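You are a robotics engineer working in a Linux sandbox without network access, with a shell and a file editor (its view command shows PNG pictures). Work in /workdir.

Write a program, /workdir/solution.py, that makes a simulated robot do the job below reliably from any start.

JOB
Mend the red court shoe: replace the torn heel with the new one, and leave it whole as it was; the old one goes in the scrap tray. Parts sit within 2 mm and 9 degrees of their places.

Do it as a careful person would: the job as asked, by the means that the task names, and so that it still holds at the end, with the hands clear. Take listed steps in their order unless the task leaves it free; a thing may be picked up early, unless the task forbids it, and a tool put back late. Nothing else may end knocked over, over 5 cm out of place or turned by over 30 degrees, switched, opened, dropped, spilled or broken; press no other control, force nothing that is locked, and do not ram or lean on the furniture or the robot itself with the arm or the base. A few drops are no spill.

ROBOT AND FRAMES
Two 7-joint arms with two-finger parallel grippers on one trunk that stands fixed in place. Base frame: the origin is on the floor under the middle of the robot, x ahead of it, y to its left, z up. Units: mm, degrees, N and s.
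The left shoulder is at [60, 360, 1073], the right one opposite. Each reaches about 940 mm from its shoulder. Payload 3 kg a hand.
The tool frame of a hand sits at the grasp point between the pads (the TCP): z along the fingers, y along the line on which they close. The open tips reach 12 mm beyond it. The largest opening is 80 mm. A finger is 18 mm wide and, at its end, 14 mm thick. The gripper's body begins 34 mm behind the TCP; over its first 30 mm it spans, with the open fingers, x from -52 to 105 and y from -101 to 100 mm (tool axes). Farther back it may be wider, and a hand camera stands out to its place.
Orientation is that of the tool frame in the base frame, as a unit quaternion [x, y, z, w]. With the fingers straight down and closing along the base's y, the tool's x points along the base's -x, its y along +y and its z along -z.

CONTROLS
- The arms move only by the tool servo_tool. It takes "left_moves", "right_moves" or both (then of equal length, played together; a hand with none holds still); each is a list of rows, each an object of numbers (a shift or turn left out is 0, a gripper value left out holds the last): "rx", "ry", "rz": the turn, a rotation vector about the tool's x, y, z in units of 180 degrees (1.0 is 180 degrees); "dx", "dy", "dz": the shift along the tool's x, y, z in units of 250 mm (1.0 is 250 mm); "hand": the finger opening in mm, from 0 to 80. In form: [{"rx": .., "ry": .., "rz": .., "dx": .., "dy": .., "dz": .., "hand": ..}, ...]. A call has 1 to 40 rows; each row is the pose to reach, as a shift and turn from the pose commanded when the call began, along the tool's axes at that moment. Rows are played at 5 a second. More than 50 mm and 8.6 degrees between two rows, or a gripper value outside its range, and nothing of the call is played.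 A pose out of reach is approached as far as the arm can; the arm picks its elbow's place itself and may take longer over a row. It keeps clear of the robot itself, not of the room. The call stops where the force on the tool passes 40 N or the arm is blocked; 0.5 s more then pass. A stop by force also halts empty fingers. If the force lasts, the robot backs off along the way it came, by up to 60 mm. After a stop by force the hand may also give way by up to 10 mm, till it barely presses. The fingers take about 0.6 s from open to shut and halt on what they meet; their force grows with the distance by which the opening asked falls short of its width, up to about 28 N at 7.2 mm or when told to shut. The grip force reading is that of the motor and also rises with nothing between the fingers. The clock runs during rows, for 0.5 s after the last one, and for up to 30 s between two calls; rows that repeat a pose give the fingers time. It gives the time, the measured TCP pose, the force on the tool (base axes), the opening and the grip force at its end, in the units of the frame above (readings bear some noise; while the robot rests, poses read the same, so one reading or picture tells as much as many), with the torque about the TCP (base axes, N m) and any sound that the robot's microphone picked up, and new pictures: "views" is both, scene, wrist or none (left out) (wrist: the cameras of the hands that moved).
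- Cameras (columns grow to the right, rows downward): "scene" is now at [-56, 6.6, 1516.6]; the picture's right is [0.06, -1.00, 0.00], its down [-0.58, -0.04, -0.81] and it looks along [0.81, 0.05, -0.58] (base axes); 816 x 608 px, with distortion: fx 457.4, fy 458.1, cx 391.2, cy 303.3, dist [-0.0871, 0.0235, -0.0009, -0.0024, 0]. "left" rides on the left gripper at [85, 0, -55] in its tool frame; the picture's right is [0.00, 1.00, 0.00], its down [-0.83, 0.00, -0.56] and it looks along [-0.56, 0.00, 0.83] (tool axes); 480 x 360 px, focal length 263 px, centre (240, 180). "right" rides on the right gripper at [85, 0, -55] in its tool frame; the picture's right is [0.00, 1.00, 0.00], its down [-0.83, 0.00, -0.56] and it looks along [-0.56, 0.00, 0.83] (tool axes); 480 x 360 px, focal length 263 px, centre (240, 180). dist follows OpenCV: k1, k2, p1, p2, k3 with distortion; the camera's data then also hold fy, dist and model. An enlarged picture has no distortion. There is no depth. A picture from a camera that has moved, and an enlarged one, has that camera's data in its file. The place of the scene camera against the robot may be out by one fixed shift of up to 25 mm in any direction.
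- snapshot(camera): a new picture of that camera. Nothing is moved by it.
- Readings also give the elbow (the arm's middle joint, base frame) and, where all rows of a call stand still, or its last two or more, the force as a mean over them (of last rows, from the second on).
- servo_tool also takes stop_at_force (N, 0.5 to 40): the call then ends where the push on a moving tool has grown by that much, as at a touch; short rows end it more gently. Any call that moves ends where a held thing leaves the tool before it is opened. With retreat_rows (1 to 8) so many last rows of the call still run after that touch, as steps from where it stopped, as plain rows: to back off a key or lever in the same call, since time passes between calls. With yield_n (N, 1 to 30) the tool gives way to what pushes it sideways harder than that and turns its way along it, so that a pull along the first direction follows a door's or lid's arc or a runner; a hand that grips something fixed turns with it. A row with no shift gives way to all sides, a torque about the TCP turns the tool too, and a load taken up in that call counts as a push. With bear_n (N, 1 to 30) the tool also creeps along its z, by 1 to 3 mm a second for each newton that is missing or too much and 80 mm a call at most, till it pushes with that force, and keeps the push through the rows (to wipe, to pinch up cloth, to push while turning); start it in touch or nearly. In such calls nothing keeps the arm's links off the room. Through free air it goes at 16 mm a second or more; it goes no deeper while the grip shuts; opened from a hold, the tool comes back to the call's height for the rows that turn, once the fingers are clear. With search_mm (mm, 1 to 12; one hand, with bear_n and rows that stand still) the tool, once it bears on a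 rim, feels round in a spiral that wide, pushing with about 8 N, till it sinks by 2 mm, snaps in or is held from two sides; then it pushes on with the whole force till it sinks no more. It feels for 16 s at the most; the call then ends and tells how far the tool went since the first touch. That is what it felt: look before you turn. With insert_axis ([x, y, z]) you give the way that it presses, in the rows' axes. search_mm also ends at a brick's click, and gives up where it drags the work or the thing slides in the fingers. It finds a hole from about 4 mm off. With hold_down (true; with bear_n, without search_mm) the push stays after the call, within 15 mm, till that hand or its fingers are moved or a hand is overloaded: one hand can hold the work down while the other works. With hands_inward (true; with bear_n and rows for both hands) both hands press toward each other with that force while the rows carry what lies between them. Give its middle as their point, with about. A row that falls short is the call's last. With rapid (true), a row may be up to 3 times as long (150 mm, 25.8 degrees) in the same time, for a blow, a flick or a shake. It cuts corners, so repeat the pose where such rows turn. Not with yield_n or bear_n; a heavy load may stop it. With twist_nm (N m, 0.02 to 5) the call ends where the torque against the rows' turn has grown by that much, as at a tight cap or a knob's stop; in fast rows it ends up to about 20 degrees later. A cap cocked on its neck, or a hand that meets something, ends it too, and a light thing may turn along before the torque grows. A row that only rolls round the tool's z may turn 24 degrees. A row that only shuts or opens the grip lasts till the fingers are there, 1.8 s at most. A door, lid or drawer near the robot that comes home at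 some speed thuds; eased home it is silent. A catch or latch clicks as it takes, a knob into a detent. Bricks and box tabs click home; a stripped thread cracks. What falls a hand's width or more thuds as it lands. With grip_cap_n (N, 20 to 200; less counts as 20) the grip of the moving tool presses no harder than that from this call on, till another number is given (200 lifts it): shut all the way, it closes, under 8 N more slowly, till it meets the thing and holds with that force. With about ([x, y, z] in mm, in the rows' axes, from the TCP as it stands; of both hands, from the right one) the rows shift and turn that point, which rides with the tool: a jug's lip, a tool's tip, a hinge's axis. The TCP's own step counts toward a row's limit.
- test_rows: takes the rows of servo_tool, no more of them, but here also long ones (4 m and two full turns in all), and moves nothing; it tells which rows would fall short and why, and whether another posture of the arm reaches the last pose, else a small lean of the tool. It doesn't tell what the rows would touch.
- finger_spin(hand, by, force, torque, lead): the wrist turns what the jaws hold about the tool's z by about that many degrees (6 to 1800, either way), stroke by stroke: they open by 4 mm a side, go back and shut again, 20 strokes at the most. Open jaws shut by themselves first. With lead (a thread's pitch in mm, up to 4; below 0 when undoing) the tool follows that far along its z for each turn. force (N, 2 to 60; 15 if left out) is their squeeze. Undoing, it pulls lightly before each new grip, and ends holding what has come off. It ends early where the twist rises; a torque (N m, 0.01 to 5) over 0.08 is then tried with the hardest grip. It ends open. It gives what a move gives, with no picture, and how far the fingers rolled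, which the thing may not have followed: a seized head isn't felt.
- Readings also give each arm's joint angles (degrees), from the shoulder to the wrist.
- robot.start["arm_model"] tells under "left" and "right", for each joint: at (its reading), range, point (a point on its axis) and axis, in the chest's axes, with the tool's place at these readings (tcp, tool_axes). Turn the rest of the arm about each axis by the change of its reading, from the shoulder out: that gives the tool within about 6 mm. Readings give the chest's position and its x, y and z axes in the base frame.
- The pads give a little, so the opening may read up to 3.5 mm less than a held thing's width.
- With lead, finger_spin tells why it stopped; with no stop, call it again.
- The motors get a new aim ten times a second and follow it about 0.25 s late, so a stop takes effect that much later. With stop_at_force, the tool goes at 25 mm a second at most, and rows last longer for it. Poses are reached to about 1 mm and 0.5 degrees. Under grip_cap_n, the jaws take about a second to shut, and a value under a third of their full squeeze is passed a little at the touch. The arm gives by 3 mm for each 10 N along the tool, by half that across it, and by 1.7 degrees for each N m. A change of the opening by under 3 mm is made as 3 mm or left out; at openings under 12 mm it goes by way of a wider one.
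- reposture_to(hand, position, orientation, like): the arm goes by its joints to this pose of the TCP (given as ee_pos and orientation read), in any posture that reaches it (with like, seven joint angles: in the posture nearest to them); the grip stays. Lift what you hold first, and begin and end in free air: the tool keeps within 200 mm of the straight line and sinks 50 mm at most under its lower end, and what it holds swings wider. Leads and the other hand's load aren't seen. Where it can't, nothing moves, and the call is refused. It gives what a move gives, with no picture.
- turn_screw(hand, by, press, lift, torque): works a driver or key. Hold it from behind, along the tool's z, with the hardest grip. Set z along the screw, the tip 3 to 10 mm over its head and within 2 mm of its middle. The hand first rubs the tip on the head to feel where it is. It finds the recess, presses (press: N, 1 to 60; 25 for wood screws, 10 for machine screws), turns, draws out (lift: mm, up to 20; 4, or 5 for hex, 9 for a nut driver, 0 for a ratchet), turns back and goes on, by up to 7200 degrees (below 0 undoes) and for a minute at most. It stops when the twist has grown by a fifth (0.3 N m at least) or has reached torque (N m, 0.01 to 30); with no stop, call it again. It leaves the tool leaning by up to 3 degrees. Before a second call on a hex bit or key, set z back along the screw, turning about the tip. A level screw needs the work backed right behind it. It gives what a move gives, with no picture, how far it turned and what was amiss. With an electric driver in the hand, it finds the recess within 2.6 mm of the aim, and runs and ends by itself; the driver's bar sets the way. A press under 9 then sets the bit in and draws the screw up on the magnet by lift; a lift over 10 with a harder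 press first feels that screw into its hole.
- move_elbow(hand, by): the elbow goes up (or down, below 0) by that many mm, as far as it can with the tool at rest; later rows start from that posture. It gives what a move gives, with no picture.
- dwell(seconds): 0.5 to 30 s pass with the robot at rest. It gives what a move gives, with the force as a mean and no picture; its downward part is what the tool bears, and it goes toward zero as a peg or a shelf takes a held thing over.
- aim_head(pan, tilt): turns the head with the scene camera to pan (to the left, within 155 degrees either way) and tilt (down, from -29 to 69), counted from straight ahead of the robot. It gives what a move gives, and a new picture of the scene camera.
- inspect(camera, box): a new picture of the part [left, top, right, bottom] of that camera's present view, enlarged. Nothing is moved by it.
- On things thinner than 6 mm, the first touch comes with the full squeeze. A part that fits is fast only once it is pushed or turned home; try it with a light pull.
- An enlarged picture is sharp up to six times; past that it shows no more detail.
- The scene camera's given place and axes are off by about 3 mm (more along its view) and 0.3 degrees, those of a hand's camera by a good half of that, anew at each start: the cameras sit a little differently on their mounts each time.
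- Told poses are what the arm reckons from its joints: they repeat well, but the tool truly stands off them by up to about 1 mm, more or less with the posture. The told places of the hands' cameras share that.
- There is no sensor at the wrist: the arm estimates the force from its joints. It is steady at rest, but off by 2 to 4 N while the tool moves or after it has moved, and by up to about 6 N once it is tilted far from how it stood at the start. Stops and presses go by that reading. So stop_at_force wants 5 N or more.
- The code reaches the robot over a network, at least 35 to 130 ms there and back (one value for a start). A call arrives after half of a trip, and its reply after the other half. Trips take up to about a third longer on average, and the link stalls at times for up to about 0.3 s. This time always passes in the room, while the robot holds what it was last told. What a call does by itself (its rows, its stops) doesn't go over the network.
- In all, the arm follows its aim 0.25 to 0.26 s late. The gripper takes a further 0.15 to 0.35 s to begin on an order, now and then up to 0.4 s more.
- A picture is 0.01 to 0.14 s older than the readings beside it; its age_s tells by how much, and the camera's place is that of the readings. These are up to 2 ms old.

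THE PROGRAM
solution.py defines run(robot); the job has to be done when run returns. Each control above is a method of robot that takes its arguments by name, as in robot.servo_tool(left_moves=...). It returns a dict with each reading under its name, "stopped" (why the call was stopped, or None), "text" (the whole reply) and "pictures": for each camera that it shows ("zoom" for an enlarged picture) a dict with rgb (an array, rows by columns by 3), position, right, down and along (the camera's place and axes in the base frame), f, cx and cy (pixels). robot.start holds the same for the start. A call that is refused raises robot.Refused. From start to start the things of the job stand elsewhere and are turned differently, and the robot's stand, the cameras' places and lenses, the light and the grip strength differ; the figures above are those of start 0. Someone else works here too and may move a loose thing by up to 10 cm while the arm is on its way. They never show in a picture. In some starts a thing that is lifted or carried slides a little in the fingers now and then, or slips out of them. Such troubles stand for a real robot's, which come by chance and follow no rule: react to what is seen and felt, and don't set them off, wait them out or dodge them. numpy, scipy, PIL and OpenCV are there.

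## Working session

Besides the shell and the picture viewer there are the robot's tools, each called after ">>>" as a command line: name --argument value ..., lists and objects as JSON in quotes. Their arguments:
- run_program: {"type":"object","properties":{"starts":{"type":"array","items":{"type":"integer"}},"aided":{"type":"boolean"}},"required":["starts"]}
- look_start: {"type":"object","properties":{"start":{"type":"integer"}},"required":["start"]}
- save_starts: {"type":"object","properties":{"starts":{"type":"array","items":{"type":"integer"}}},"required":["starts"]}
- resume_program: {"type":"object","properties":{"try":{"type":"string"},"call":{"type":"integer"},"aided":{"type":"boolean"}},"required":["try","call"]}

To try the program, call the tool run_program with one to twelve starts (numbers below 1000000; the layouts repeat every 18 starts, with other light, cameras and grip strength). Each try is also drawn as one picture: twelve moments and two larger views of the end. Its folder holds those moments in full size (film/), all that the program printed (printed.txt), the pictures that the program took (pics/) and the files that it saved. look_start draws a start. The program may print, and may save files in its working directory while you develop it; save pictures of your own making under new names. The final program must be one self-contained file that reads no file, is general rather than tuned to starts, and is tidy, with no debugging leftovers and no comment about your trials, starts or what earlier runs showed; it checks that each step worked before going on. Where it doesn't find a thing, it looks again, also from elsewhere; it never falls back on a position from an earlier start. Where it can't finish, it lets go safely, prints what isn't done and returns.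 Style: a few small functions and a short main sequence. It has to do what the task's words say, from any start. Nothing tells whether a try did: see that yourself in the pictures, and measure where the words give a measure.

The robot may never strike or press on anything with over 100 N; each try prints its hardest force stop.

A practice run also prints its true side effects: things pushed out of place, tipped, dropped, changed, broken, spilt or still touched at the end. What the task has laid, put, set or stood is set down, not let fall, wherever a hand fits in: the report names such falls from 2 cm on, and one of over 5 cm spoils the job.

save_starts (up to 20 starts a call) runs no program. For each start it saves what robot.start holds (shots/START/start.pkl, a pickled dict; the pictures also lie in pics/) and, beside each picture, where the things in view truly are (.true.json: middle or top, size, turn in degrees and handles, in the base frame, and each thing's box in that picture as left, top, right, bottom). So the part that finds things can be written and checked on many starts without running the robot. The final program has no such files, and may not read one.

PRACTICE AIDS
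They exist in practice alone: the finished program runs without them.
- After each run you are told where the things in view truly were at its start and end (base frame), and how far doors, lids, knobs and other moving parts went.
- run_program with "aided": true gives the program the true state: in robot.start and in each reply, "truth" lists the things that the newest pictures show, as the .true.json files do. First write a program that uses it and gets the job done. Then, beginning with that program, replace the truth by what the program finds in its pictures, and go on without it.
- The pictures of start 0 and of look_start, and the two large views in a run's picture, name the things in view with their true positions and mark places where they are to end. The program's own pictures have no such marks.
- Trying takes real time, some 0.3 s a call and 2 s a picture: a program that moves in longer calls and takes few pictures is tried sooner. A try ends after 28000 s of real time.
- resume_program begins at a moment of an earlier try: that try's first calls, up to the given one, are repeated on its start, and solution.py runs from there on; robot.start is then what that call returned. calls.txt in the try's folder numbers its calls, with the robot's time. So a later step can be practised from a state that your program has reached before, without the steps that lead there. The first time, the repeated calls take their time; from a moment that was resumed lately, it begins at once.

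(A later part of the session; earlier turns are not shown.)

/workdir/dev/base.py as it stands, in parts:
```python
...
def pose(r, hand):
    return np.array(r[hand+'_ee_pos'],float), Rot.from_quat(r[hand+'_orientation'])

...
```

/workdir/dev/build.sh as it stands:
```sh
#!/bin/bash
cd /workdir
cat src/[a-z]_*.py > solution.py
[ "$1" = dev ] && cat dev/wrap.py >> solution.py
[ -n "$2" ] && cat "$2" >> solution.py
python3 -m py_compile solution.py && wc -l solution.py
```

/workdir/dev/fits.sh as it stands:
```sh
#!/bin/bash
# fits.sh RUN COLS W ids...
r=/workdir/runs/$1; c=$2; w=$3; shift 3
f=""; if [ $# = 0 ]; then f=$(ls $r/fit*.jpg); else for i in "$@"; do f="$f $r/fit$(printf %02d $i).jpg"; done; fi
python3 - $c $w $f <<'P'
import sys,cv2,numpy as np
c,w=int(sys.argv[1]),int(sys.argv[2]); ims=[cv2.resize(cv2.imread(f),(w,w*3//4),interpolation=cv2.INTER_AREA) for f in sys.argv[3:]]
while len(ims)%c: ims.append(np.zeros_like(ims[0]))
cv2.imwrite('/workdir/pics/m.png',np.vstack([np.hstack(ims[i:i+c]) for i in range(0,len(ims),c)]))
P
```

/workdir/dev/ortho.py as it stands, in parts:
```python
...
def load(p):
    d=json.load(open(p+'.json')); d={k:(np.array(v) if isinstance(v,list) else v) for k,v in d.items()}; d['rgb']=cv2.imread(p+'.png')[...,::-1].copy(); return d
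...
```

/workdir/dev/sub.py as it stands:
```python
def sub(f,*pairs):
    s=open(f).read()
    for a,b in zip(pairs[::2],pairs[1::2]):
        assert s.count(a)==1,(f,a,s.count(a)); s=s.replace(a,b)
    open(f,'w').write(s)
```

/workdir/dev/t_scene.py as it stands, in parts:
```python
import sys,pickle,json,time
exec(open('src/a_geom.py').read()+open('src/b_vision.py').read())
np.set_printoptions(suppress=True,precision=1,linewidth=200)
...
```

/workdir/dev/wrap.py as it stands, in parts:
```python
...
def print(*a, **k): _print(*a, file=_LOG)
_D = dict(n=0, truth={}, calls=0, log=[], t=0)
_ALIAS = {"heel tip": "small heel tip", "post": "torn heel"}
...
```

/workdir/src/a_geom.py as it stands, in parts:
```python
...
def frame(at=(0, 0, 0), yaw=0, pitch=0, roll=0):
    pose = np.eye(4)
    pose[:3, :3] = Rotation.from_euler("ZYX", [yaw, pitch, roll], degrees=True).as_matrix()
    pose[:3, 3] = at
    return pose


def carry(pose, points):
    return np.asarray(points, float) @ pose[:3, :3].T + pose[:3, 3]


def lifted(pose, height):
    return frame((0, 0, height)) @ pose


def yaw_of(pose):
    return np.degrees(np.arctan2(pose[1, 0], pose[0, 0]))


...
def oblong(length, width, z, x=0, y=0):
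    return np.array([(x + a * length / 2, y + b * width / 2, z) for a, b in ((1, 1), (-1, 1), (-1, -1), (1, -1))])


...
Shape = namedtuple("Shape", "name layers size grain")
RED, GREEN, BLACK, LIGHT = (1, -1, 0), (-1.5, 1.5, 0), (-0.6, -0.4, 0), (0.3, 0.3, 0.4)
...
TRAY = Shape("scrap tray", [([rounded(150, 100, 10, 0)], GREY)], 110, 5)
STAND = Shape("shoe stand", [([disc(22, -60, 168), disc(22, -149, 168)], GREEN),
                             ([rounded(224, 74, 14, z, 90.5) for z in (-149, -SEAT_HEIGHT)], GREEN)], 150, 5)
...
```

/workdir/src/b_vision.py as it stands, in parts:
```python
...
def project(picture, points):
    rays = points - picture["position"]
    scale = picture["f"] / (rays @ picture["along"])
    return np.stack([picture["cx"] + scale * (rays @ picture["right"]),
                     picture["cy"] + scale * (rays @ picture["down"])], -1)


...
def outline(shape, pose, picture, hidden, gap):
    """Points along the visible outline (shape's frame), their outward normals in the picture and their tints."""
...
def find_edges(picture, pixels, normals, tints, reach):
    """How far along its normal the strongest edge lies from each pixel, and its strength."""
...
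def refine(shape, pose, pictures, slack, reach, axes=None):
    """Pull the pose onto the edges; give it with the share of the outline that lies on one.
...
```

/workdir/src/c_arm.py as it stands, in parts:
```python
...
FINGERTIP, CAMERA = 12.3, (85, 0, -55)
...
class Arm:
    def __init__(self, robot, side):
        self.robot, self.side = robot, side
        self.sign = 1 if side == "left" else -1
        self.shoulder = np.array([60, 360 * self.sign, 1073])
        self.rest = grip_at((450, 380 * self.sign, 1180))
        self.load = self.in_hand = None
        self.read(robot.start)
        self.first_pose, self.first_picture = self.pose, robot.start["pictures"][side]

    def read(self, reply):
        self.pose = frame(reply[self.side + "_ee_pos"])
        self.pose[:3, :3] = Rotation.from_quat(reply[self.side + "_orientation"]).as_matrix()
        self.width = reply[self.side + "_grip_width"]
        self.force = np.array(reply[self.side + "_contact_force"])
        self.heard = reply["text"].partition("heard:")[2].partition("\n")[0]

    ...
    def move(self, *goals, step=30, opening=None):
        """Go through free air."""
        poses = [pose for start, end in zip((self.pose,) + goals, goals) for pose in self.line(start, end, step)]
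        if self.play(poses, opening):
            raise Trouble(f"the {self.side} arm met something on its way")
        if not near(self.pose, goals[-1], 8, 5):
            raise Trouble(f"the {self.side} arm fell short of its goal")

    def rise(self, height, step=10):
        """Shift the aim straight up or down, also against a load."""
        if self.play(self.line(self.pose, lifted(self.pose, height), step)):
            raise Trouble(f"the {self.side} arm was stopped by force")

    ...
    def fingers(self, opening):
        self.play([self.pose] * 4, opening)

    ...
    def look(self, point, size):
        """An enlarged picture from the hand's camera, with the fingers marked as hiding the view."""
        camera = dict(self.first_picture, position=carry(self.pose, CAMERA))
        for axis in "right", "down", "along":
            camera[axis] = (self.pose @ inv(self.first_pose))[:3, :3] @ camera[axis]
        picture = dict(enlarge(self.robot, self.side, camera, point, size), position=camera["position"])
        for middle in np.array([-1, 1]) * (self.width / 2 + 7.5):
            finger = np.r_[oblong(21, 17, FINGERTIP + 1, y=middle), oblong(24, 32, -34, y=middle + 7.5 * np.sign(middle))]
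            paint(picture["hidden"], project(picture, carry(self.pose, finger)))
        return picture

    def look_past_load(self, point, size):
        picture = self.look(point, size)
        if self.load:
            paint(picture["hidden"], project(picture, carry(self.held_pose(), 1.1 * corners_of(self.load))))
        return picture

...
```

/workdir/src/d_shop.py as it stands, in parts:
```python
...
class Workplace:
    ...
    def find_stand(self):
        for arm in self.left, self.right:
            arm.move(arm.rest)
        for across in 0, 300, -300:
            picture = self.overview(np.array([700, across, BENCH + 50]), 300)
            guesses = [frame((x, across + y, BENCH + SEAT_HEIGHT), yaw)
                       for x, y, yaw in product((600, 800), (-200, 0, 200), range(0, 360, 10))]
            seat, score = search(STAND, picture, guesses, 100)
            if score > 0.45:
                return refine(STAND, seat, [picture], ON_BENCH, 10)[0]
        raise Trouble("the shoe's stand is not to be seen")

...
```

View /workdir/pics/m.png

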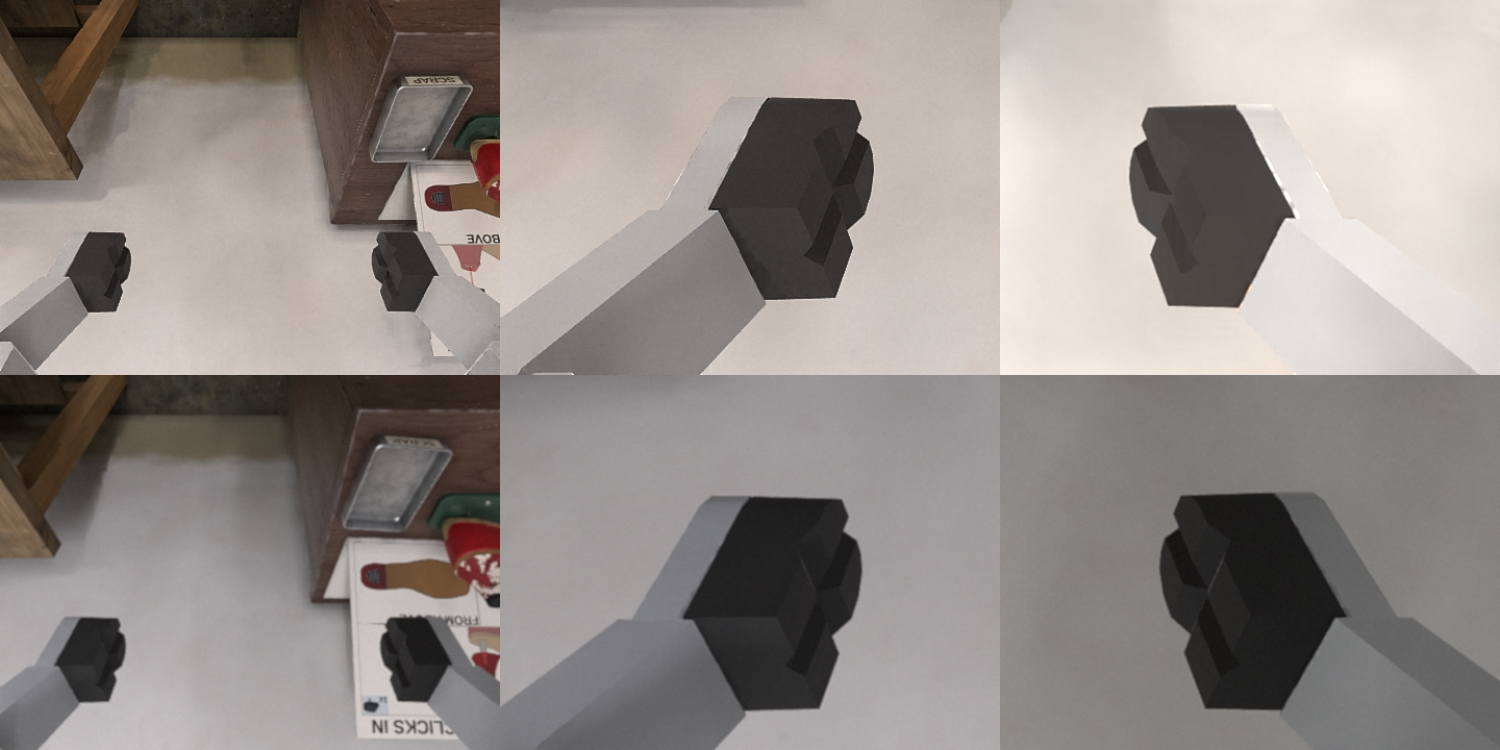

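```bash
cd /workdir && cat > dev/t_fing.py <<'E'
import sys,pickle,glob
exec(''.join(open(f'src/{n}.py').read() for n in ('a_geom','b_vision','c_arm')))
from scipy.optimize import least_squares
np.set_printoptions(suppress=True,precision=2,linewidth=250)
def full(p):
    p=dict(p); p["planes"]=np.moveaxis(cv2.GaussianBlur(p["rgb"].astype(np.float32),(0,0),1.3),-1,0); return p
C=[]
for i in range(18):
    s=pickle.load(open(f'shots/{i}/start.pkl','rb'))
    for side in 'left','right':
        H=frame(s[side+'_ee_pos']); H[:3,:3]=Rotation.from_quat(s[side+'_orientation']).as_matrix()
        p={k:(np.array(v,float) if k in('right','down','along') else v) for k,v in s['pictures'][side].items()}
        told=carry(inv(H),np.array(p['position']))
        p.update(position=carry(H,CAMERA),cx=239.5,cy=179.5,hidden=np.zeros((360,480),np.uint8)); C.append((full(p),H,told))
Z=[]
for r in 21,26:
    d=pickle.load(open(f'runs/017_start{r}/fing.pkl','rb'))
    for side in 'left','right': Z.append(([full(dict(d[side+k][0],hidden=np.zeros((360,480),np.uint8))) for k in('','1','2')],d[side][1],f'{r}{side}'))
def shape(q):
    hx,yi,yo,z0,z1=q
    return Shape('pads',[([oblong(2*hx,yo-yi,z,y=s*(yi+yo)/2) for z in(z0,z1)],BLACK) for s in(-1,1)],50,1.5)
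q=np.array([8.75,40,49.5,-4.7,12.3])
def fit(q): return [refine(shape(q),H,[p],(3,3,3,.01,.01,.01),5) for p,H,_ in C]
for it in range(4):
    F=fit(q); off=np.array([(inv(H)@T)[:3,3] for (T,_),(p,H,_) in zip(F,C)]); m=off.mean(0)
    print(q,'mean',m,'std',off.std(0),'share',np.mean([s for _,s in F]),np.min([s for _,s in F]))
    # refit the box on fixed poses with the mean offset removed
    A=[];b=[]
    for (T,_),(p,H,_) in zip(F,C):
        T=T@frame(-m); pts,nrm,tints=outline(shape(q),T,p,p['hidden'],.5); u=project(p,carry(T,pts)); o,st=find_edges(p,u,nrm,tints,4)
        f=np.c_[pts[:,0]/q[0],(abs(pts[:,1])-q[1])/(q[2]-q[1]),(pts[:,2]-q[3])/(q[4]-q[3])]
        def P(q): return np.c_[f[:,0]*q[0],np.sign(pts[:,1])*(q[1]+f[:,1]*(q[2]-q[1])),q[3]+f[:,2]*(q[4]-q[3])]
        J=np.array([((project(p,carry(T,P(q+.01*e)))-u)*nrm).sum(1)/.01 for e in np.eye(5)]).T
        A.append(J[st>.1]); b.append(o[st>.1])
    A=np.vstack(A); b=np.concatenate(b)
    r=least_squares(lambda d:np.r_[A@d-b,20*d[0]],np.zeros(5),loss='cauchy',f_scale=.3); q=q+r.x; print('  resid median',np.median(abs(A@r.x-b)))
print(np.c_[off,[t-CAMERA for _,_,t in C]][:8])
for ps,H,n in Z:
    print(n,[(inv(H)@refine(shape(q),H,k,(3,3,3,.01,.01,.01),5)[0])[:3,3] for k in (ps[:1],ps[1:])])
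p=Z[1][0][2]; T=refine(shape(q),Z[1][1],Z[1][0][1:],(3,3,3,.01,.01,.01),5)[0]; im=p['rgb'].copy()
for u in project(p,carry(T,outline(shape(q),T,p,p['hidden'],.5)[0])): cv2.circle(im,tuple(u.astype(int)),1,(0,255,0),-1)
cv2.imwrite('pics/m.png',im[...,::-1])
E
OMP_NUM_THREADS=1 python3 dev/t_fing.py
```

```text
[ 8.75 40.   49.5  -4.7  12.3 ] mean [-0.02 -0.04 -0.53] std [1.16 1.09 1.65] share 0.6829229797979798 0.6022727272727273
  resid median 0.3303473485937788
[ 9.53 40.55 48.96 -4.92 12.4 ] mean [ 0.01 -0.03 -0.02] std [1.15 1.12 1.67] share 0.8108317815021726 0.7737430167597765
  resid median 0.24607013285057508
[ 9.54 40.57 48.95 -4.93 12.45] mean [ 0.02 -0.03 -0.01] std [1.15 1.12 1.67] share 0.8099782743637493 0.770949720670391
  resid median 0.2402352792324896
[ 9.54 40.57 48.95 -4.94 12.47] mean [ 0.02 -0.03 -0.01] std [1.15 1.12 1.67] share 0.8099006828057106 0.770949720670391
  resid median 0.23920319736146536
[[ 1.63  1.06  1.47 -0.2  -0.23  0.7 ]
 [-1.5  -0.38  2.6  -1.5  -0.2   0.2 ]
 [ 1.17 -1.04  0.13  0.4  -0.27  0.5 ]
 [ 0.23 -0.61  1.87  1.21 -0.9   0.17]
 [-1.27  0.62  2.92 -0.51 -0.01  0.73]
 [-0.85 -2.04  0.22 -1.6   1.2   0.1 ]
 [-0.7  -0.89 -0.27 -0.   -0.17  0.6 ]
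 [ 0.67  0.14 -0.41 -1.2  -0.3   0.2 ]]
21left [array([-1.52, -0.56,  3.29]), array([-1.49, -0.56,  3.28])]
21right [array([-0.67,  0.19,  4.09]), array([-0.75,  0.2 ,  4.09])]
26left [array([ 2.47,  1.11, -2.32]), array([ 2.49,  1.12, -2.35])]
26right [array([ 1.31,  0.81, -1.48]), array([ 1.33,  0.79, -1.53])]
```

View /workdir/pics/m.png

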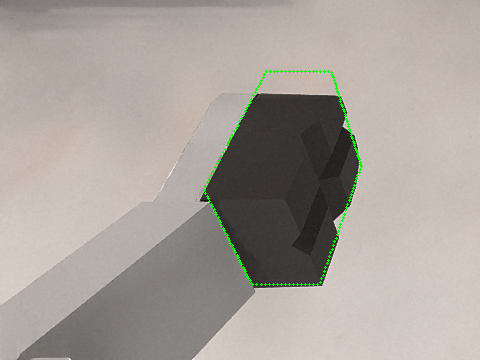

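```bash
cd /workdir && sed -i 's/q=np.array(\[8.75,40,49.5,-4.7,12.3\])/q=np.array([9,40.5,49.5,-5.5,8.3])/' dev/t_fing.py && OMP_NUM_THREADS=1 python3 dev/t_fing.py | grep -v "^ \[\|^\[\["
```

```text
[ 9.  40.5 49.5 -5.5  8.3] mean [-0.31 -0.03  1.13] std [1.17 1.13 1.68] share 0.7471029311520109 0.6840490797546013
  resid median 0.2949998413424515
[ 9.48 40.48 48.98 -4.92  8.99] mean [-0.   -0.03  0.  ] std [1.15 1.12 1.67] share 0.7804713804713805 0.7575757575757576
  resid median 0.2694129260143068
[ 9.48 40.48 48.97 -4.92  9.02] mean [-0.01 -0.03  0.  ] std [1.15 1.12 1.67] share 0.7817340067340068 0.7575757575757576
  resid median 0.270172449031365
[ 9.47 40.48 48.97 -4.92  9.02] mean [-0.01 -0.03  0.  ] std [1.15 1.12 1.67] share 0.7827441077441077 0.7575757575757576
  resid median 0.2703328872563895
21left [array([-1.56, -0.58,  3.3 ]), array([-1.47, -0.57,  3.27])]
21right [array([-0.79,  0.2 ,  4.06]), array([-0.77,  0.21,  4.07])]
26left [array([ 2.44,  1.12, -2.32]), array([ 2.53,  1.12, -2.35])]
26right [array([ 1.29,  0.81, -1.46]), array([ 1.37,  0.79, -1.54])]
```

View /workdir/pics/m.png

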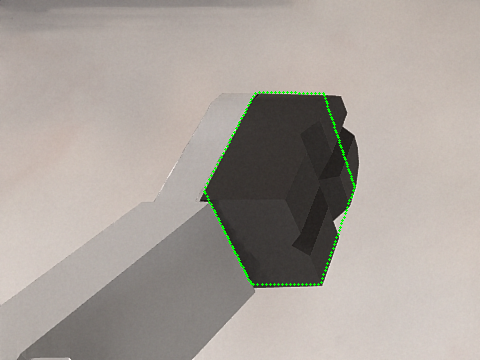

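```bash
cd /workdir && for s in 19 24 28 29 30; do echo "--- $s"; grep -h "HELD\|^== [psf]\|DROPPED\|left the" runs/016_start$s/log.txt | grep -v "plan_heel\|set_down\|find_shoe" | cut -c1-150; done; tail -12 runs/016_start30/log.txt | grep heel | cut -c1-200; echo; grep -v "^ search" runs/016_start22/log.txt | sed -n '/fit_new_heel/,$p' | cut -c1-170 | head -12
```

```text
--- 19
== pull_tip #10 t18
   #21 t47 HELD heel tip [ 2.7  0.2 17.7  1.  -0.9] hand z 1054
== park_tip #25 t55
   #31 t63 HELD heel tip [ 6.   0.3 17.1  4.  -1. ] hand z 912
== scrap_torn_heel #35 t70
   #40 t84 HELD torn heel [ 2.  -0.1 25.8  0.   0.9] hand z 1076
== fit_new_heel #48 t98
== fit_new_heel #51 t107
   #62 t128 HELD new heel [ 2.8  0.5 26.9  0.  -0.9] hand z 944
   #79 t165 HELD new heel [ 2.   0.7 25.   1.  -0.7] hand z 1114
== fit_tip #89 t181
   #100 t204 HELD heel tip [ 4.2  0.5 17.   1.   1.1] hand z 934
   #106 t211 HELD heel tip [ 2.8  0.3 17.2  0.   1. ] hand z 1047
   #110 t221 HELD heel tip [ 1.9  0.8 12.4  0.  -0. ] hand z 1018
--- 24
== pull_tip #10 t18
   #21 t46 HELD heel tip [ 6.3 -0.3 16.2  1.  -0.3] hand z 1053
== park_tip #25 t54
== scrap_torn_heel #35 t70
   #40 t84 HELD torn heel [ 3.7 -0.2 22.1  1.  -0.1] hand z 1073
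== fit_new_heel #48 t97
   #57 t115 HELD new heel [ 4.9 -0.3 24.1  0.  89.1] hand z 942
== fit_tip #69 t135
   #81 t160 HELD heel tip [ 5.3  0.5 15.1  0.   0.8] hand z 933
--- 28
== pull_tip #10 t18
   #21 t47 HELD heel tip [ 3.3  0.3 17.   1.  -0.1] hand z 1053
== park_tip #25 t56
== scrap_torn_heel #35 t71
   #40 t85 HELD torn heel [ 4.3 -0.2 26.2  2.   0.2] hand z 1074
   #46 t95 HELD torn heel [ 3.8  0.2 26.7  0.  -0.4] hand z 903
== fit_new_heel #48 t99
   #57 t116 l n6 g [687.4 215.3 940.5] F [ 0.   0.1 -0.7] w 0.0 stopped in row 6 (left hand): the held thing left the tool; the comman 
   #57 t116 HELD new heel [19.6 -0.8 64.9  0.  89.1] hand z 940
DROPPED the new heel slipped out of the left hand
--- 29
== pull_tip #12 t20
   #23 t48 HELD heel tip [ 5.6 -0.1 16.7  0.   0.3] hand z 1052
== park_tip #27 t57
   #28 t61 HELD heel tip [ 4.6 -0.3 16.   1.  -0.1] hand z 953
== scrap_torn_heel #37 t72
   #42 t86 HELD torn heel [ 4.5 -0.1 22.3  0.   0.2] hand z 1072
== fit_new_heel #50 t100
   #59 t118 HELD new heel [  5.5  -0.4  20.1   0.  179.1] hand z 940
   #61 t120 HELD new heel [  5.7  -0.8  20.2   6.  179.5] hand z 943
   #63 t126 HELD new heel [  6.9  -0.   20.6   0.  179.6] hand z 894
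   #73 t144 HELD new heel [ 6.1 -0.9 19.6  0.  90.6] hand z 938
   #79 t150 HELD new heel [ 7.4 -1.2 19.4  1.  90.1] hand z 1093
== fit_tip #85 t165
   #97 t191 HELD heel tip [ 7.  -0.1 16.3  0.   0.4] hand z 934
--- 30
== pull_tip #10 t18
   #21 t48 HELD heel tip [ 5.4  0.5 15.7  1.   0.2] hand z 1052
== park_tip #25 t56
   #28 t62 HELD heel tip [ 5.1 -0.7 15.4  0.   0.2] hand z 933
   #32 t65 HELD heel tip [ 6.   0.2 15.8  1.   0.7] hand z 907
   #36 t70 HELD heel tip [ 5.  -0.4 15.5  0.  -0. ] hand z 912
== scrap_torn_heel #45 t85
   #50 t99 HELD torn heel [ 3.9 -0.3 21.5  0.  -0.2] hand z 1071
== fit_new_heel #58 t113
   #67 t131 l n6 g [706.1 165.3 940.4] F [ 0.4 -1.  -0.1] w 0.0 stopped in row 6 (left hand): the held thing left the tool; the comman 
   #67 t131 HELD new heel [45.8  4.  54.4  0.  61.8] hand z 940
DROPPED the new heel slipped out of the left hand
 search new heel r30 score 0.79 [709.  161.2 895.1] ypr [54.7  0.   0. ] truth@61 [710. 162. 873.] y54 t0 
 refine new heel share 1.00 [709.8 162.4 896.6] ypr [54.2 -0.1  0.4] truth@63 [710. 162. 873.] y54 t0 [15, 16] 
   #67 t131 HELD new heel [45.8  4.  54.4  0.  61.8] hand z 940
   !! Dropped the new heel slipped out of the left hand
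DROPPED the new heel slipped out of the left hand
{'name': 'new heel', 'centre': [690.0, 182.0, 873.0], 'size': [56.0, 56.0, 46.0], 'yaw': 26.0, 'tilt': 0, 'foot_top_z': [850.0, 896.0], 'call': 71} {'name': 'small heel tip', 'centre': [650.0, -96.0, 

== fit_new_heel #58 t108
== plan_heel_move #58 t108
   plan right turn 0 goal [ 712.5 -175.6 1007.2] ypr [89.9 -0.2  0. ]
   MOVED new heel @58 [676.0, 137.0, 873.0] y-27.0 -> @59 [715.0, 87.0, 873.0] y-20.0 t0
   !! Astray the new heel is not where it was
== fit_new_heel #60 t113
   MOVED new heel @60 [717.0, 85.0, 873.0] y-20.0 -> @61 [724.0, 76.0, 873.0] y-21.0 t0
 refine new heel share 0.97 [720.   77.9 896.7] ypr [-19.7   0.1   0.1] truth@63 [724.  76. 873.] y-21 t0 [17] 
== plan_heel_move #63 t119
   !! Trouble there is no room for a hand at the new heel
   !! Trouble there is no room for a hand at the new heel
Traceback (most recent call last):
```

```bash
cd /workdir && python3 - <<'E'
exec(open('dev/sub.py').read())
sub('src/a_geom.py','STAND = Shape(','''PADS = Shape("finger pads", [([oblong(19, 8.5, z, y=y) for z in (-4.9, 9)], BLACK) for y in (-44.7, 44.7)], 50, 1.5)
STAND = Shape(''')
sub('src/c_arm.py','position=carry(self.pose, CAMERA))','position=carry(self.pose, self.mount))',
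'''        self.read(robot.start)
''','''        self.mount = np.array(CAMERA, float)
        self.read(robot.start)
''','''    def look_past_load(''','''    def calibrate(self):
        """Measure where the hand's camera sits from its view of the open fingers."""
        self.move(self.rest, opening=80)
        picture = self.look(self.pose[:3, 3], PADS.size)
        picture["hidden"][:] = 0
        seen, share = refine(PADS, self.pose, [picture], (3, 3, 3, 0.01, 0.01, 0.01), 7)
        if share > 0.5:
            self.mount -= carry(inv(self.pose), seen[:3, 3])

    def look_past_load(''')
sub('src/d_shop.py','            arm.move(arm.rest)\n','            arm.calibrate()\n')
E
cat > dev/x3.py <<'E'

Arm.check_grip = lambda self: None
def _held(arm):
    o = _D["truth"].get(arm.load and _ALIAS.get(arm.load.name, arm.load.name)); return f"{o['centre']} y{o['yaw']} t{o['tilt']} @{o['call']}"
_insert = insert
def insert(arm, goal, depth, rest):
    if goal[2, 3] > 950:
        for nudge in (3, 0), (-3, 0), (0, 3), (0, -3), (2, 2):
            aim = frame(frame(yaw=yaw_of(arm.pose))[:3, :2] @ nudge) @ goal @ inv(arm.in_hand)
            arm.move(lifted(aim, depth + 10)); arm.move(lifted(aim, depth + 2))
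            axis = (inv(arm.pose)[:3, :3] @ (0, 0, -1)).tolist()
            r = arm.robot.servo_tool(**{arm.side + "_moves": [dict(dz=0)] * 3}, bear_n=10, search_mm=5, insert_axis=axis)
            arm.read(r)
            print("  SEARCH", arm.load.name, nudge, "left", arm.pose[2, 3] - aim[2, 3], "off", (arm.pose - goal @ inv(arm.in_hand))[:2, 3], _held(arm), r["stopped"])
            arm.rise(depth + 25 - (arm.pose[2, 3] - aim[2, 3]), 5)
    return _insert(arm, goal, depth, rest)
E
dev/build.sh dev dev/x3.py
```

```text
843 solution.py
```

>>> run_program --starts '[21,24]' --aided true

```text
start 21: the program ran to its end; ended at 184 s after 80 calls; force stops 0; side effects: none; picture: runs/018_start21/film.png
truly, at the start (base frame, mm): new heel middle [606.0, 148.0, 873.0], turned -50.0 degrees; small heel tip middle [711.0, -27.0, 1006.0], turned 90.0 degrees; torn heel middle [711.0, -26.0, 984.0], turned 90.0 degrees; scrap tray top [679.0, -135.0, 854.0], turned -89.0 degrees; red court shoe middle [712.0, 65.0, 945.0], turned 90.0 degrees; drilled block middle [607.0, 59.0, 862.0], turned -66.0 degrees; scrap tray middle [679.0, -135.0, 864.0], turned -89.0 degrees; leaflet middle [873.0, 107.0, 983.0], turned -90.0 degrees
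truly, at the end (base frame, mm): new heel middle [711.0, -26.0, 984.0], turned 91.0 degrees; small heel tip middle [606.0, 58.0, 872.0], turned 0.0 degrees; torn heel middle [681.0, -137.0, 877.0], turned 60.0 degrees; scrap tray top [679.0, -135.0, 854.0], turned -89.0 degrees; red court shoe middle [712.0, 65.0, 945.0], turned 90.0 degrees; scrap tray middle [679.0, -135.0, 864.0], turned -89.0 degrees; leaflet middle [873.0, 107.0, 983.0], turned -90.0 degrees; drilled block middle [606.0, 59.0, 862.0], turned -66.0 degrees; top stock chest drawer middle [705.0, 150.0, 723.0], slid to 0.0 (shut 0.0, open 343.0)
truly, parts that move: top stock chest drawer slides from 0 (shut) to 343 (open) mm: 0 at the start, 0 to 0 on the way, 0 at the end; second stock chest drawer slides from 0 (shut) to 343 (open) mm: 0 at the start, 0 to 0 on the way, 0 at the end
DROPPED the new heel slipped out of the right hand

start 24: the program ran to its end; ended at 267 s after 114 calls; force stops 0; side effects: re heel is still touched; picture: runs/018_start24/film.png
truly, at the start (base frame, mm): new heel middle [725.0, 230.0, 873.0], turned 80.0 degrees; small heel tip middle [761.0, -77.0, 1006.0], turned 90.0 degrees; torn heel middle [761.0, -76.0, 984.0], turned 90.0 degrees; scrap tray top [713.0, -185.0, 854.0], turned -81.0 degrees; scrap tray middle [713.0, -185.0, 864.0], turned -81.0 degrees; red court shoe middle [762.0, 15.0, 945.0], turned 90.0 degrees; drilled block middle [666.0, 1.0, 862.0], turned -111.0 degrees
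truly, at the end (base frame, mm): new heel middle [765.0, -76.0, 1054.0], turned 94.0 degrees; small heel tip middle [667.0, 0.0, 872.0], turned 0.0 degrees; torn heel middle [714.0, -188.0, 877.0], turned 75.0 degrees; scrap tray top [713.0, -185.0, 854.0], turned -81.0 degrees; red court shoe middle [762.0, 15.0, 945.0], turned 90.0 degrees; leaflet middle [934.0, -5.0, 983.0], turned -94.0 degrees; scrap tray middle [713.0, -185.0, 864.0], turned -81.0 degrees; drilled block middle [666.0, 1.0, 862.0], turned -111.0 degrees; top stock chest drawer middle [755.0, 100.0, 723.0], slid to 0.0 (shut 0.0, open 343.0)
truly, parts that move: top stock chest drawer slides from 0 (shut) to 343 (open) mm: 0 at the start, 0 to 0 on the way, 0 at the end; second stock chest drawer slides from 0 (shut) to 343 (open) mm: 0 at the start, 0 to 0 on the way, 0 at the end
EXC Astray('the new heel does not go into its place')
```

```bash
cd /workdir && for s in 21 24; do echo --- $s; grep -B2 "SEARCH" runs/018_start$s/log.txt | grep -v "^--" | cut -c1-420; grep "refine \(heel tip\|post\|finger\)" runs/018_start$s/log.txt | cut -c1-150; done
```

```text
--- 21
   #63 t134 r n3 g [ 712.8  -33.5 1010. ] F [ 0.8  1.8 -1.2] w 27.2 stopped in row 3 (right hand): it sank and bears again, or is held fro ['the right tool went since the first touch: [-0.7, 2.8, -45.6]']
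   #63 t134 HELD new heel [ 3.   0.5 27.   0.  -2.9] hand z 1010
  SEARCH new heel (3, 0) left 0.8635046250510641 off [ 0.4 -0.7] [711.0, -26.0, 984.0] y95.0 t0 @63 stopped in row 3 (right hand): it sank and bears again, or is held from two sides; the commanded pose is now the measured one
   #67 t148 r n3 g [ 712.9  -33.6 1010.2] F [ 0.4 -1.  -1.2] w 27.2 stopped in row 3 (right hand): it sank and bears again, or is held fro ['the right tool went since the first touch: [1.0, -4.5, -45.8]']
   #67 t148 HELD new heel [ 3.4 -0.5 27.1  0.  -2.7] hand z 1010
  SEARCH new heel (-3, 0) left 1.0635046250511095 off [ 0.5 -0.8] [712.0, -26.0, 984.0] y94.0 t0 @67 stopped in row 3 (right hand): it sank and bears again, or is held from two sides; the commanded pose is now the measured one
   #71 t167 r n3 g [ 710.7  -30.6 1045.8] F [ 0.4 -1.  -1.2] w 26.9 stopped in row 3 (right hand): it sank and bears again, or is held fro ['the right tool went since the first touch: [-4.3, 1.2, -11.1]']
   #71 t167 HELD new heel [ 4.3 -0.4 27.3  7.  -3.8] hand z 1046
  SEARCH new heel (0, 3) left 36.66350462505102 off [-1.7  2.2] [711.0, -24.0, 1019.0] y94.0 t7 @71 stopped in row 3 (right hand): it sank and bears again, or is held from two sides; the commanded pose is now the measured one
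   #75 t180 r n3 g [ 713.   -32.1 1050.6] F [-0.2 -0.9 -0.9] w 24.8 stopped in row 3 (right hand): it sank and bears again, or is held fro ['the right tool went since the first touch: [3.2, 0.3, -9.2]']
   #75 t180 HELD new heel [ 3.  -0.6 30.8  8.  -2.5] hand z 1051
  SEARCH new heel (0, -3) left 41.46350462505097 off [0.6 0.7] [713.0, -23.0, 1021.0] y95.0 t8 @75 stopped in row 3 (right hand): it sank and bears again, or is held from two sides; the commanded pose is now the measured one
 refine finger pads share 0.76 [ 448.1  379.3 1189.7] ypr [179.8  11.9 179.9]  [1] 
 refine finger pads share 0.78 [ 449.3 -379.4 1187.8] ypr [-179.9   12.2  179.9]  [2] 
 refine heel tip share 0.99 [ 710.9  -26.1 1007.7] ypr [89.9 -0.2 -0. ] truth@12 [ 711.  -27. 1006.] y90 t0 [7, 8] 
 refine post share 0.61 [ 711.7  -28.3 1009.7] ypr [84.1 -0.1 -0.5] truth@60 [ 681. -137.  877.] y60 t0 [15, 16] 
--- 24
   #69 t138 l n3 g [ 755.   -77.5 1041.4] F [-1.5 -1.4  1.2] w 29.3 stopped in row 3 (left hand): it sank and bears again, or is held from ['the left tool went since the first touch: [0.3, -0.6, -12.3]']
   #69 t138 HELD new heel [ 3.6  0.4 22.7  7.  90.9] hand z 1041
  SEARCH new heel (3, 0) left 33.37048430431207 off [-2.9 -0.6] [760.0, -77.0, 1019.0] y91.0 t7 @69 stopped in row 3 (left hand): it sank and bears again, or is held from two sides; the commanded pose is now the measured one
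   #73 t159 l n3 g [ 756.3  -75.  1053.8] F [-0.8 -5.4  7.5] w 29.3  ['the left tool went since the first touch: [-4.5, 1.8, 0.0]']
   #73 t159 HELD new heel [ 5.1  0.  22.5  1.  91.9] hand z 1054
  SEARCH new heel (-3, 0) left 45.770484304311935 off [-1.6  1.9] [760.0, -75.0, 1031.0] y92.0 t1 @73 None
   #77 t174 l n3 g [ 757.4  -76.  1007.6] F [-1.1 -0.7  1.9] w 29.0 stopped in row 3 (left hand): it sank and bears again, or is held from ['the left tool went since the first touch: [-0.6, 3.6, -46.2]']
  SEARCH new heel (0, 3) left -0.4295156956879964 off [-0.5  0.9] [761.0, -76.0, 984.0] y93.0 t0 @77 stopped in row 3 (left hand): it sank and bears again, or is held from two sides; the commanded pose is now the measured one
   #81 t200 l n3 g [ 760.8  -77.  1008.4] F [-6.6  2.3  6.9] w 29.0  ['the left tool went since the first touch: [3.9, -1.3, 0.5]']
   #81 t200 HELD new heel [ 5.3  0.1 24.2  2.  93.4] hand z 1008
  SEARCH new heel (0, -3) left 0.3704843043119581 off [ 2.9 -0.1] [765.0, -77.0, 984.0] y91.0 t2 @81 None
   #85 t216 l n3 g [ 757.7  -76.5 1008.8] F [-2.6  0.4  1.3] w 28.7 stopped in row 3 (left hand): it sank and bears again, or is held from ['the left tool went since the first touch: [2.0, 3.1, -46.1]']
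   #85 t216 HELD new heel [ 5.2  0.2 24.6  0.  93.2] hand z 1009
  SEARCH new heel (2, 2) left 0.7704843043119354 off [-0.2  0.4] [762.0, -77.0, 984.0] y93.0 t0 @85 stopped in row 3 (left hand): it sank and bears again, or is held from two sides; the commanded pose is now the measured one
 refine finger pads share 0.78 [ 446.2  381.9 1194.2] ypr [ 179.9   12.  -179.9]  [1] 
 refine finger pads share 0.76 [ 447.8 -378.5 1192.3] ypr [-180.    12.2 -179.9]  [2] 
 refine heel tip share 0.99 [ 760.8  -77.5 1007.4] ypr [90.4  0.   0. ] truth@12 [ 761.  -77. 1006.] y90 t0 [7, 8] 
 refine post share 0.87 [ 762.2  -76.9 1008.1] ypr [90.5 -0.   0.7] truth@66 [ 714. -188.  877.] y75 t0 [18, 19] 
```

```bash
cd /workdir && python3 - <<'E'
import json,glob,pickle
seen=set()
for d in sorted(glob.glob('runs/016_*'))[:4]:
    L=pickle.load(open(d+'/log.pkl','rb')); print(L[-1][-1].get('leaflet'))
print(L[-1][-1].get('red court shoe'))
E
dev/fits.sh 016_start23 3 500 3 4 6 7 14 15; grep "scrap tray" runs/016_start23/log.txt | cut -c1-160
```

```text
{'name': 'leaflet', 'centre': [940.0, 107.0, 983.0], 'size': [420.0, 193.0, 265.0], 'yaw': -90.0, 'tilt': 0, 'foot_top_z': [850.0, 1115.0], 'call': 116}
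{'name': 'leaflet', 'centre': [880.0, 47.0, 983.0], 'size': [420.0, 193.0, 265.0], 'yaw': -88.0, 'tilt': 0, 'foot_top_z': [850.0, 1115.0], 'call': 66}
{'name': 'leaflet', 'centre': [873.0, 107.0, 983.0], 'size': [420.0, 193.0, 265.0], 'yaw': -90.0, 'tilt': 0, 'foot_top_z': [850.0, 1115.0], 'call': 110}
{'name': 'leaflet', 'centre': [899.0, -102.0, 983.0], 'size': [420.0, 193.0, 265.0], 'yaw': -90.0, 'tilt': 0, 'foot_top_z': [850.0, 1115.0], 'call': 60}
{'name': 'red court shoe', 'centre': [712.0, -85.0, 945.0], 'size': [237.0, 84.0, 142.0], 'yaw': 91.0, 'tilt': 1, 'foot_top_z': [873.0, 1017.0], 'call': 60}
 search scrap tray r90 score 0.42 [ 642.6 -293.9  878. ] ypr [165.3  -0.    0. ] truth@6 [ 643. -291.  864.] y-95 t0 pic 3
 refine scrap tray share 0.49 [ 642.2 -293.7  878. ] ypr [168.4  -0.    0. ] truth@6 [ 643. -291.  864.] y-95 t0 [4] 
 search scrap tray r90 score 0.44 [ 642.6 -288.9  878. ] ypr [165.3  -0.    0. ] truth@8 [ 643. -291.  864.] y-95 t0 pic 6
 refine scrap tray share 0.41 [ 640.2 -293.5  878. ] ypr [169.1  -0.    0. ] truth@8 [ 643. -291.  864.] y-95 t0 [7] 
 search scrap tray r90 score 0.16 [559.6 121.1 878. ] ypr [90.3  0.   0. ] truth@10 [ 643. -291.  864.] y-95 t0 pic 8
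 refine scrap tray share 0.49 [563.6 122.2 878. ] ypr [90.5  0.   0. ] truth@10 [ 643. -291.  864.] y-95 t0 [9] 
 search scrap tray r90 score 0.44 [ 647.9 -284.8  875.1] ypr [165.   -0.1  -0.2] truth@42 [ 643. -291.  864.] y-95 t0 pic 16
 refine scrap tray share 0.49 [ 644.6 -285.5  875.1] ypr [167.7  -0.1  -0.2] truth@42 [ 643. -291.  864.] y-95 t0 [17] 
 search scrap tray r90 score 0.43 [ 642.9 -284.8  875.1] ypr [165.   -0.1  -0.2] truth@44 [ 643. -291.  864.] y-95 t0 pic 18
 refine scrap tray share 0.38 [ 642.  -285.4  875.1] ypr [168.9  -0.1  -0.2] truth@44 [ 643. -291.  864.] y-95 t0 [19] 
 search scrap tray r90 score 0.16 [563.1 130.2 877. ] ypr [90.  -0.2  0.1] truth@46 [ 643. -291.  864.] y-95 t0 pic 20
 refine scrap tray share 0.48 [563.8 134.4 877. ] ypr [90.7 -0.2  0.1] truth@46 [ 643. -291.  864.] y-95 t0 [21] 
   !! Trouble the scrap tray is not to be seen
<run_path>.Trouble: the scrap tray is not to be seen
```

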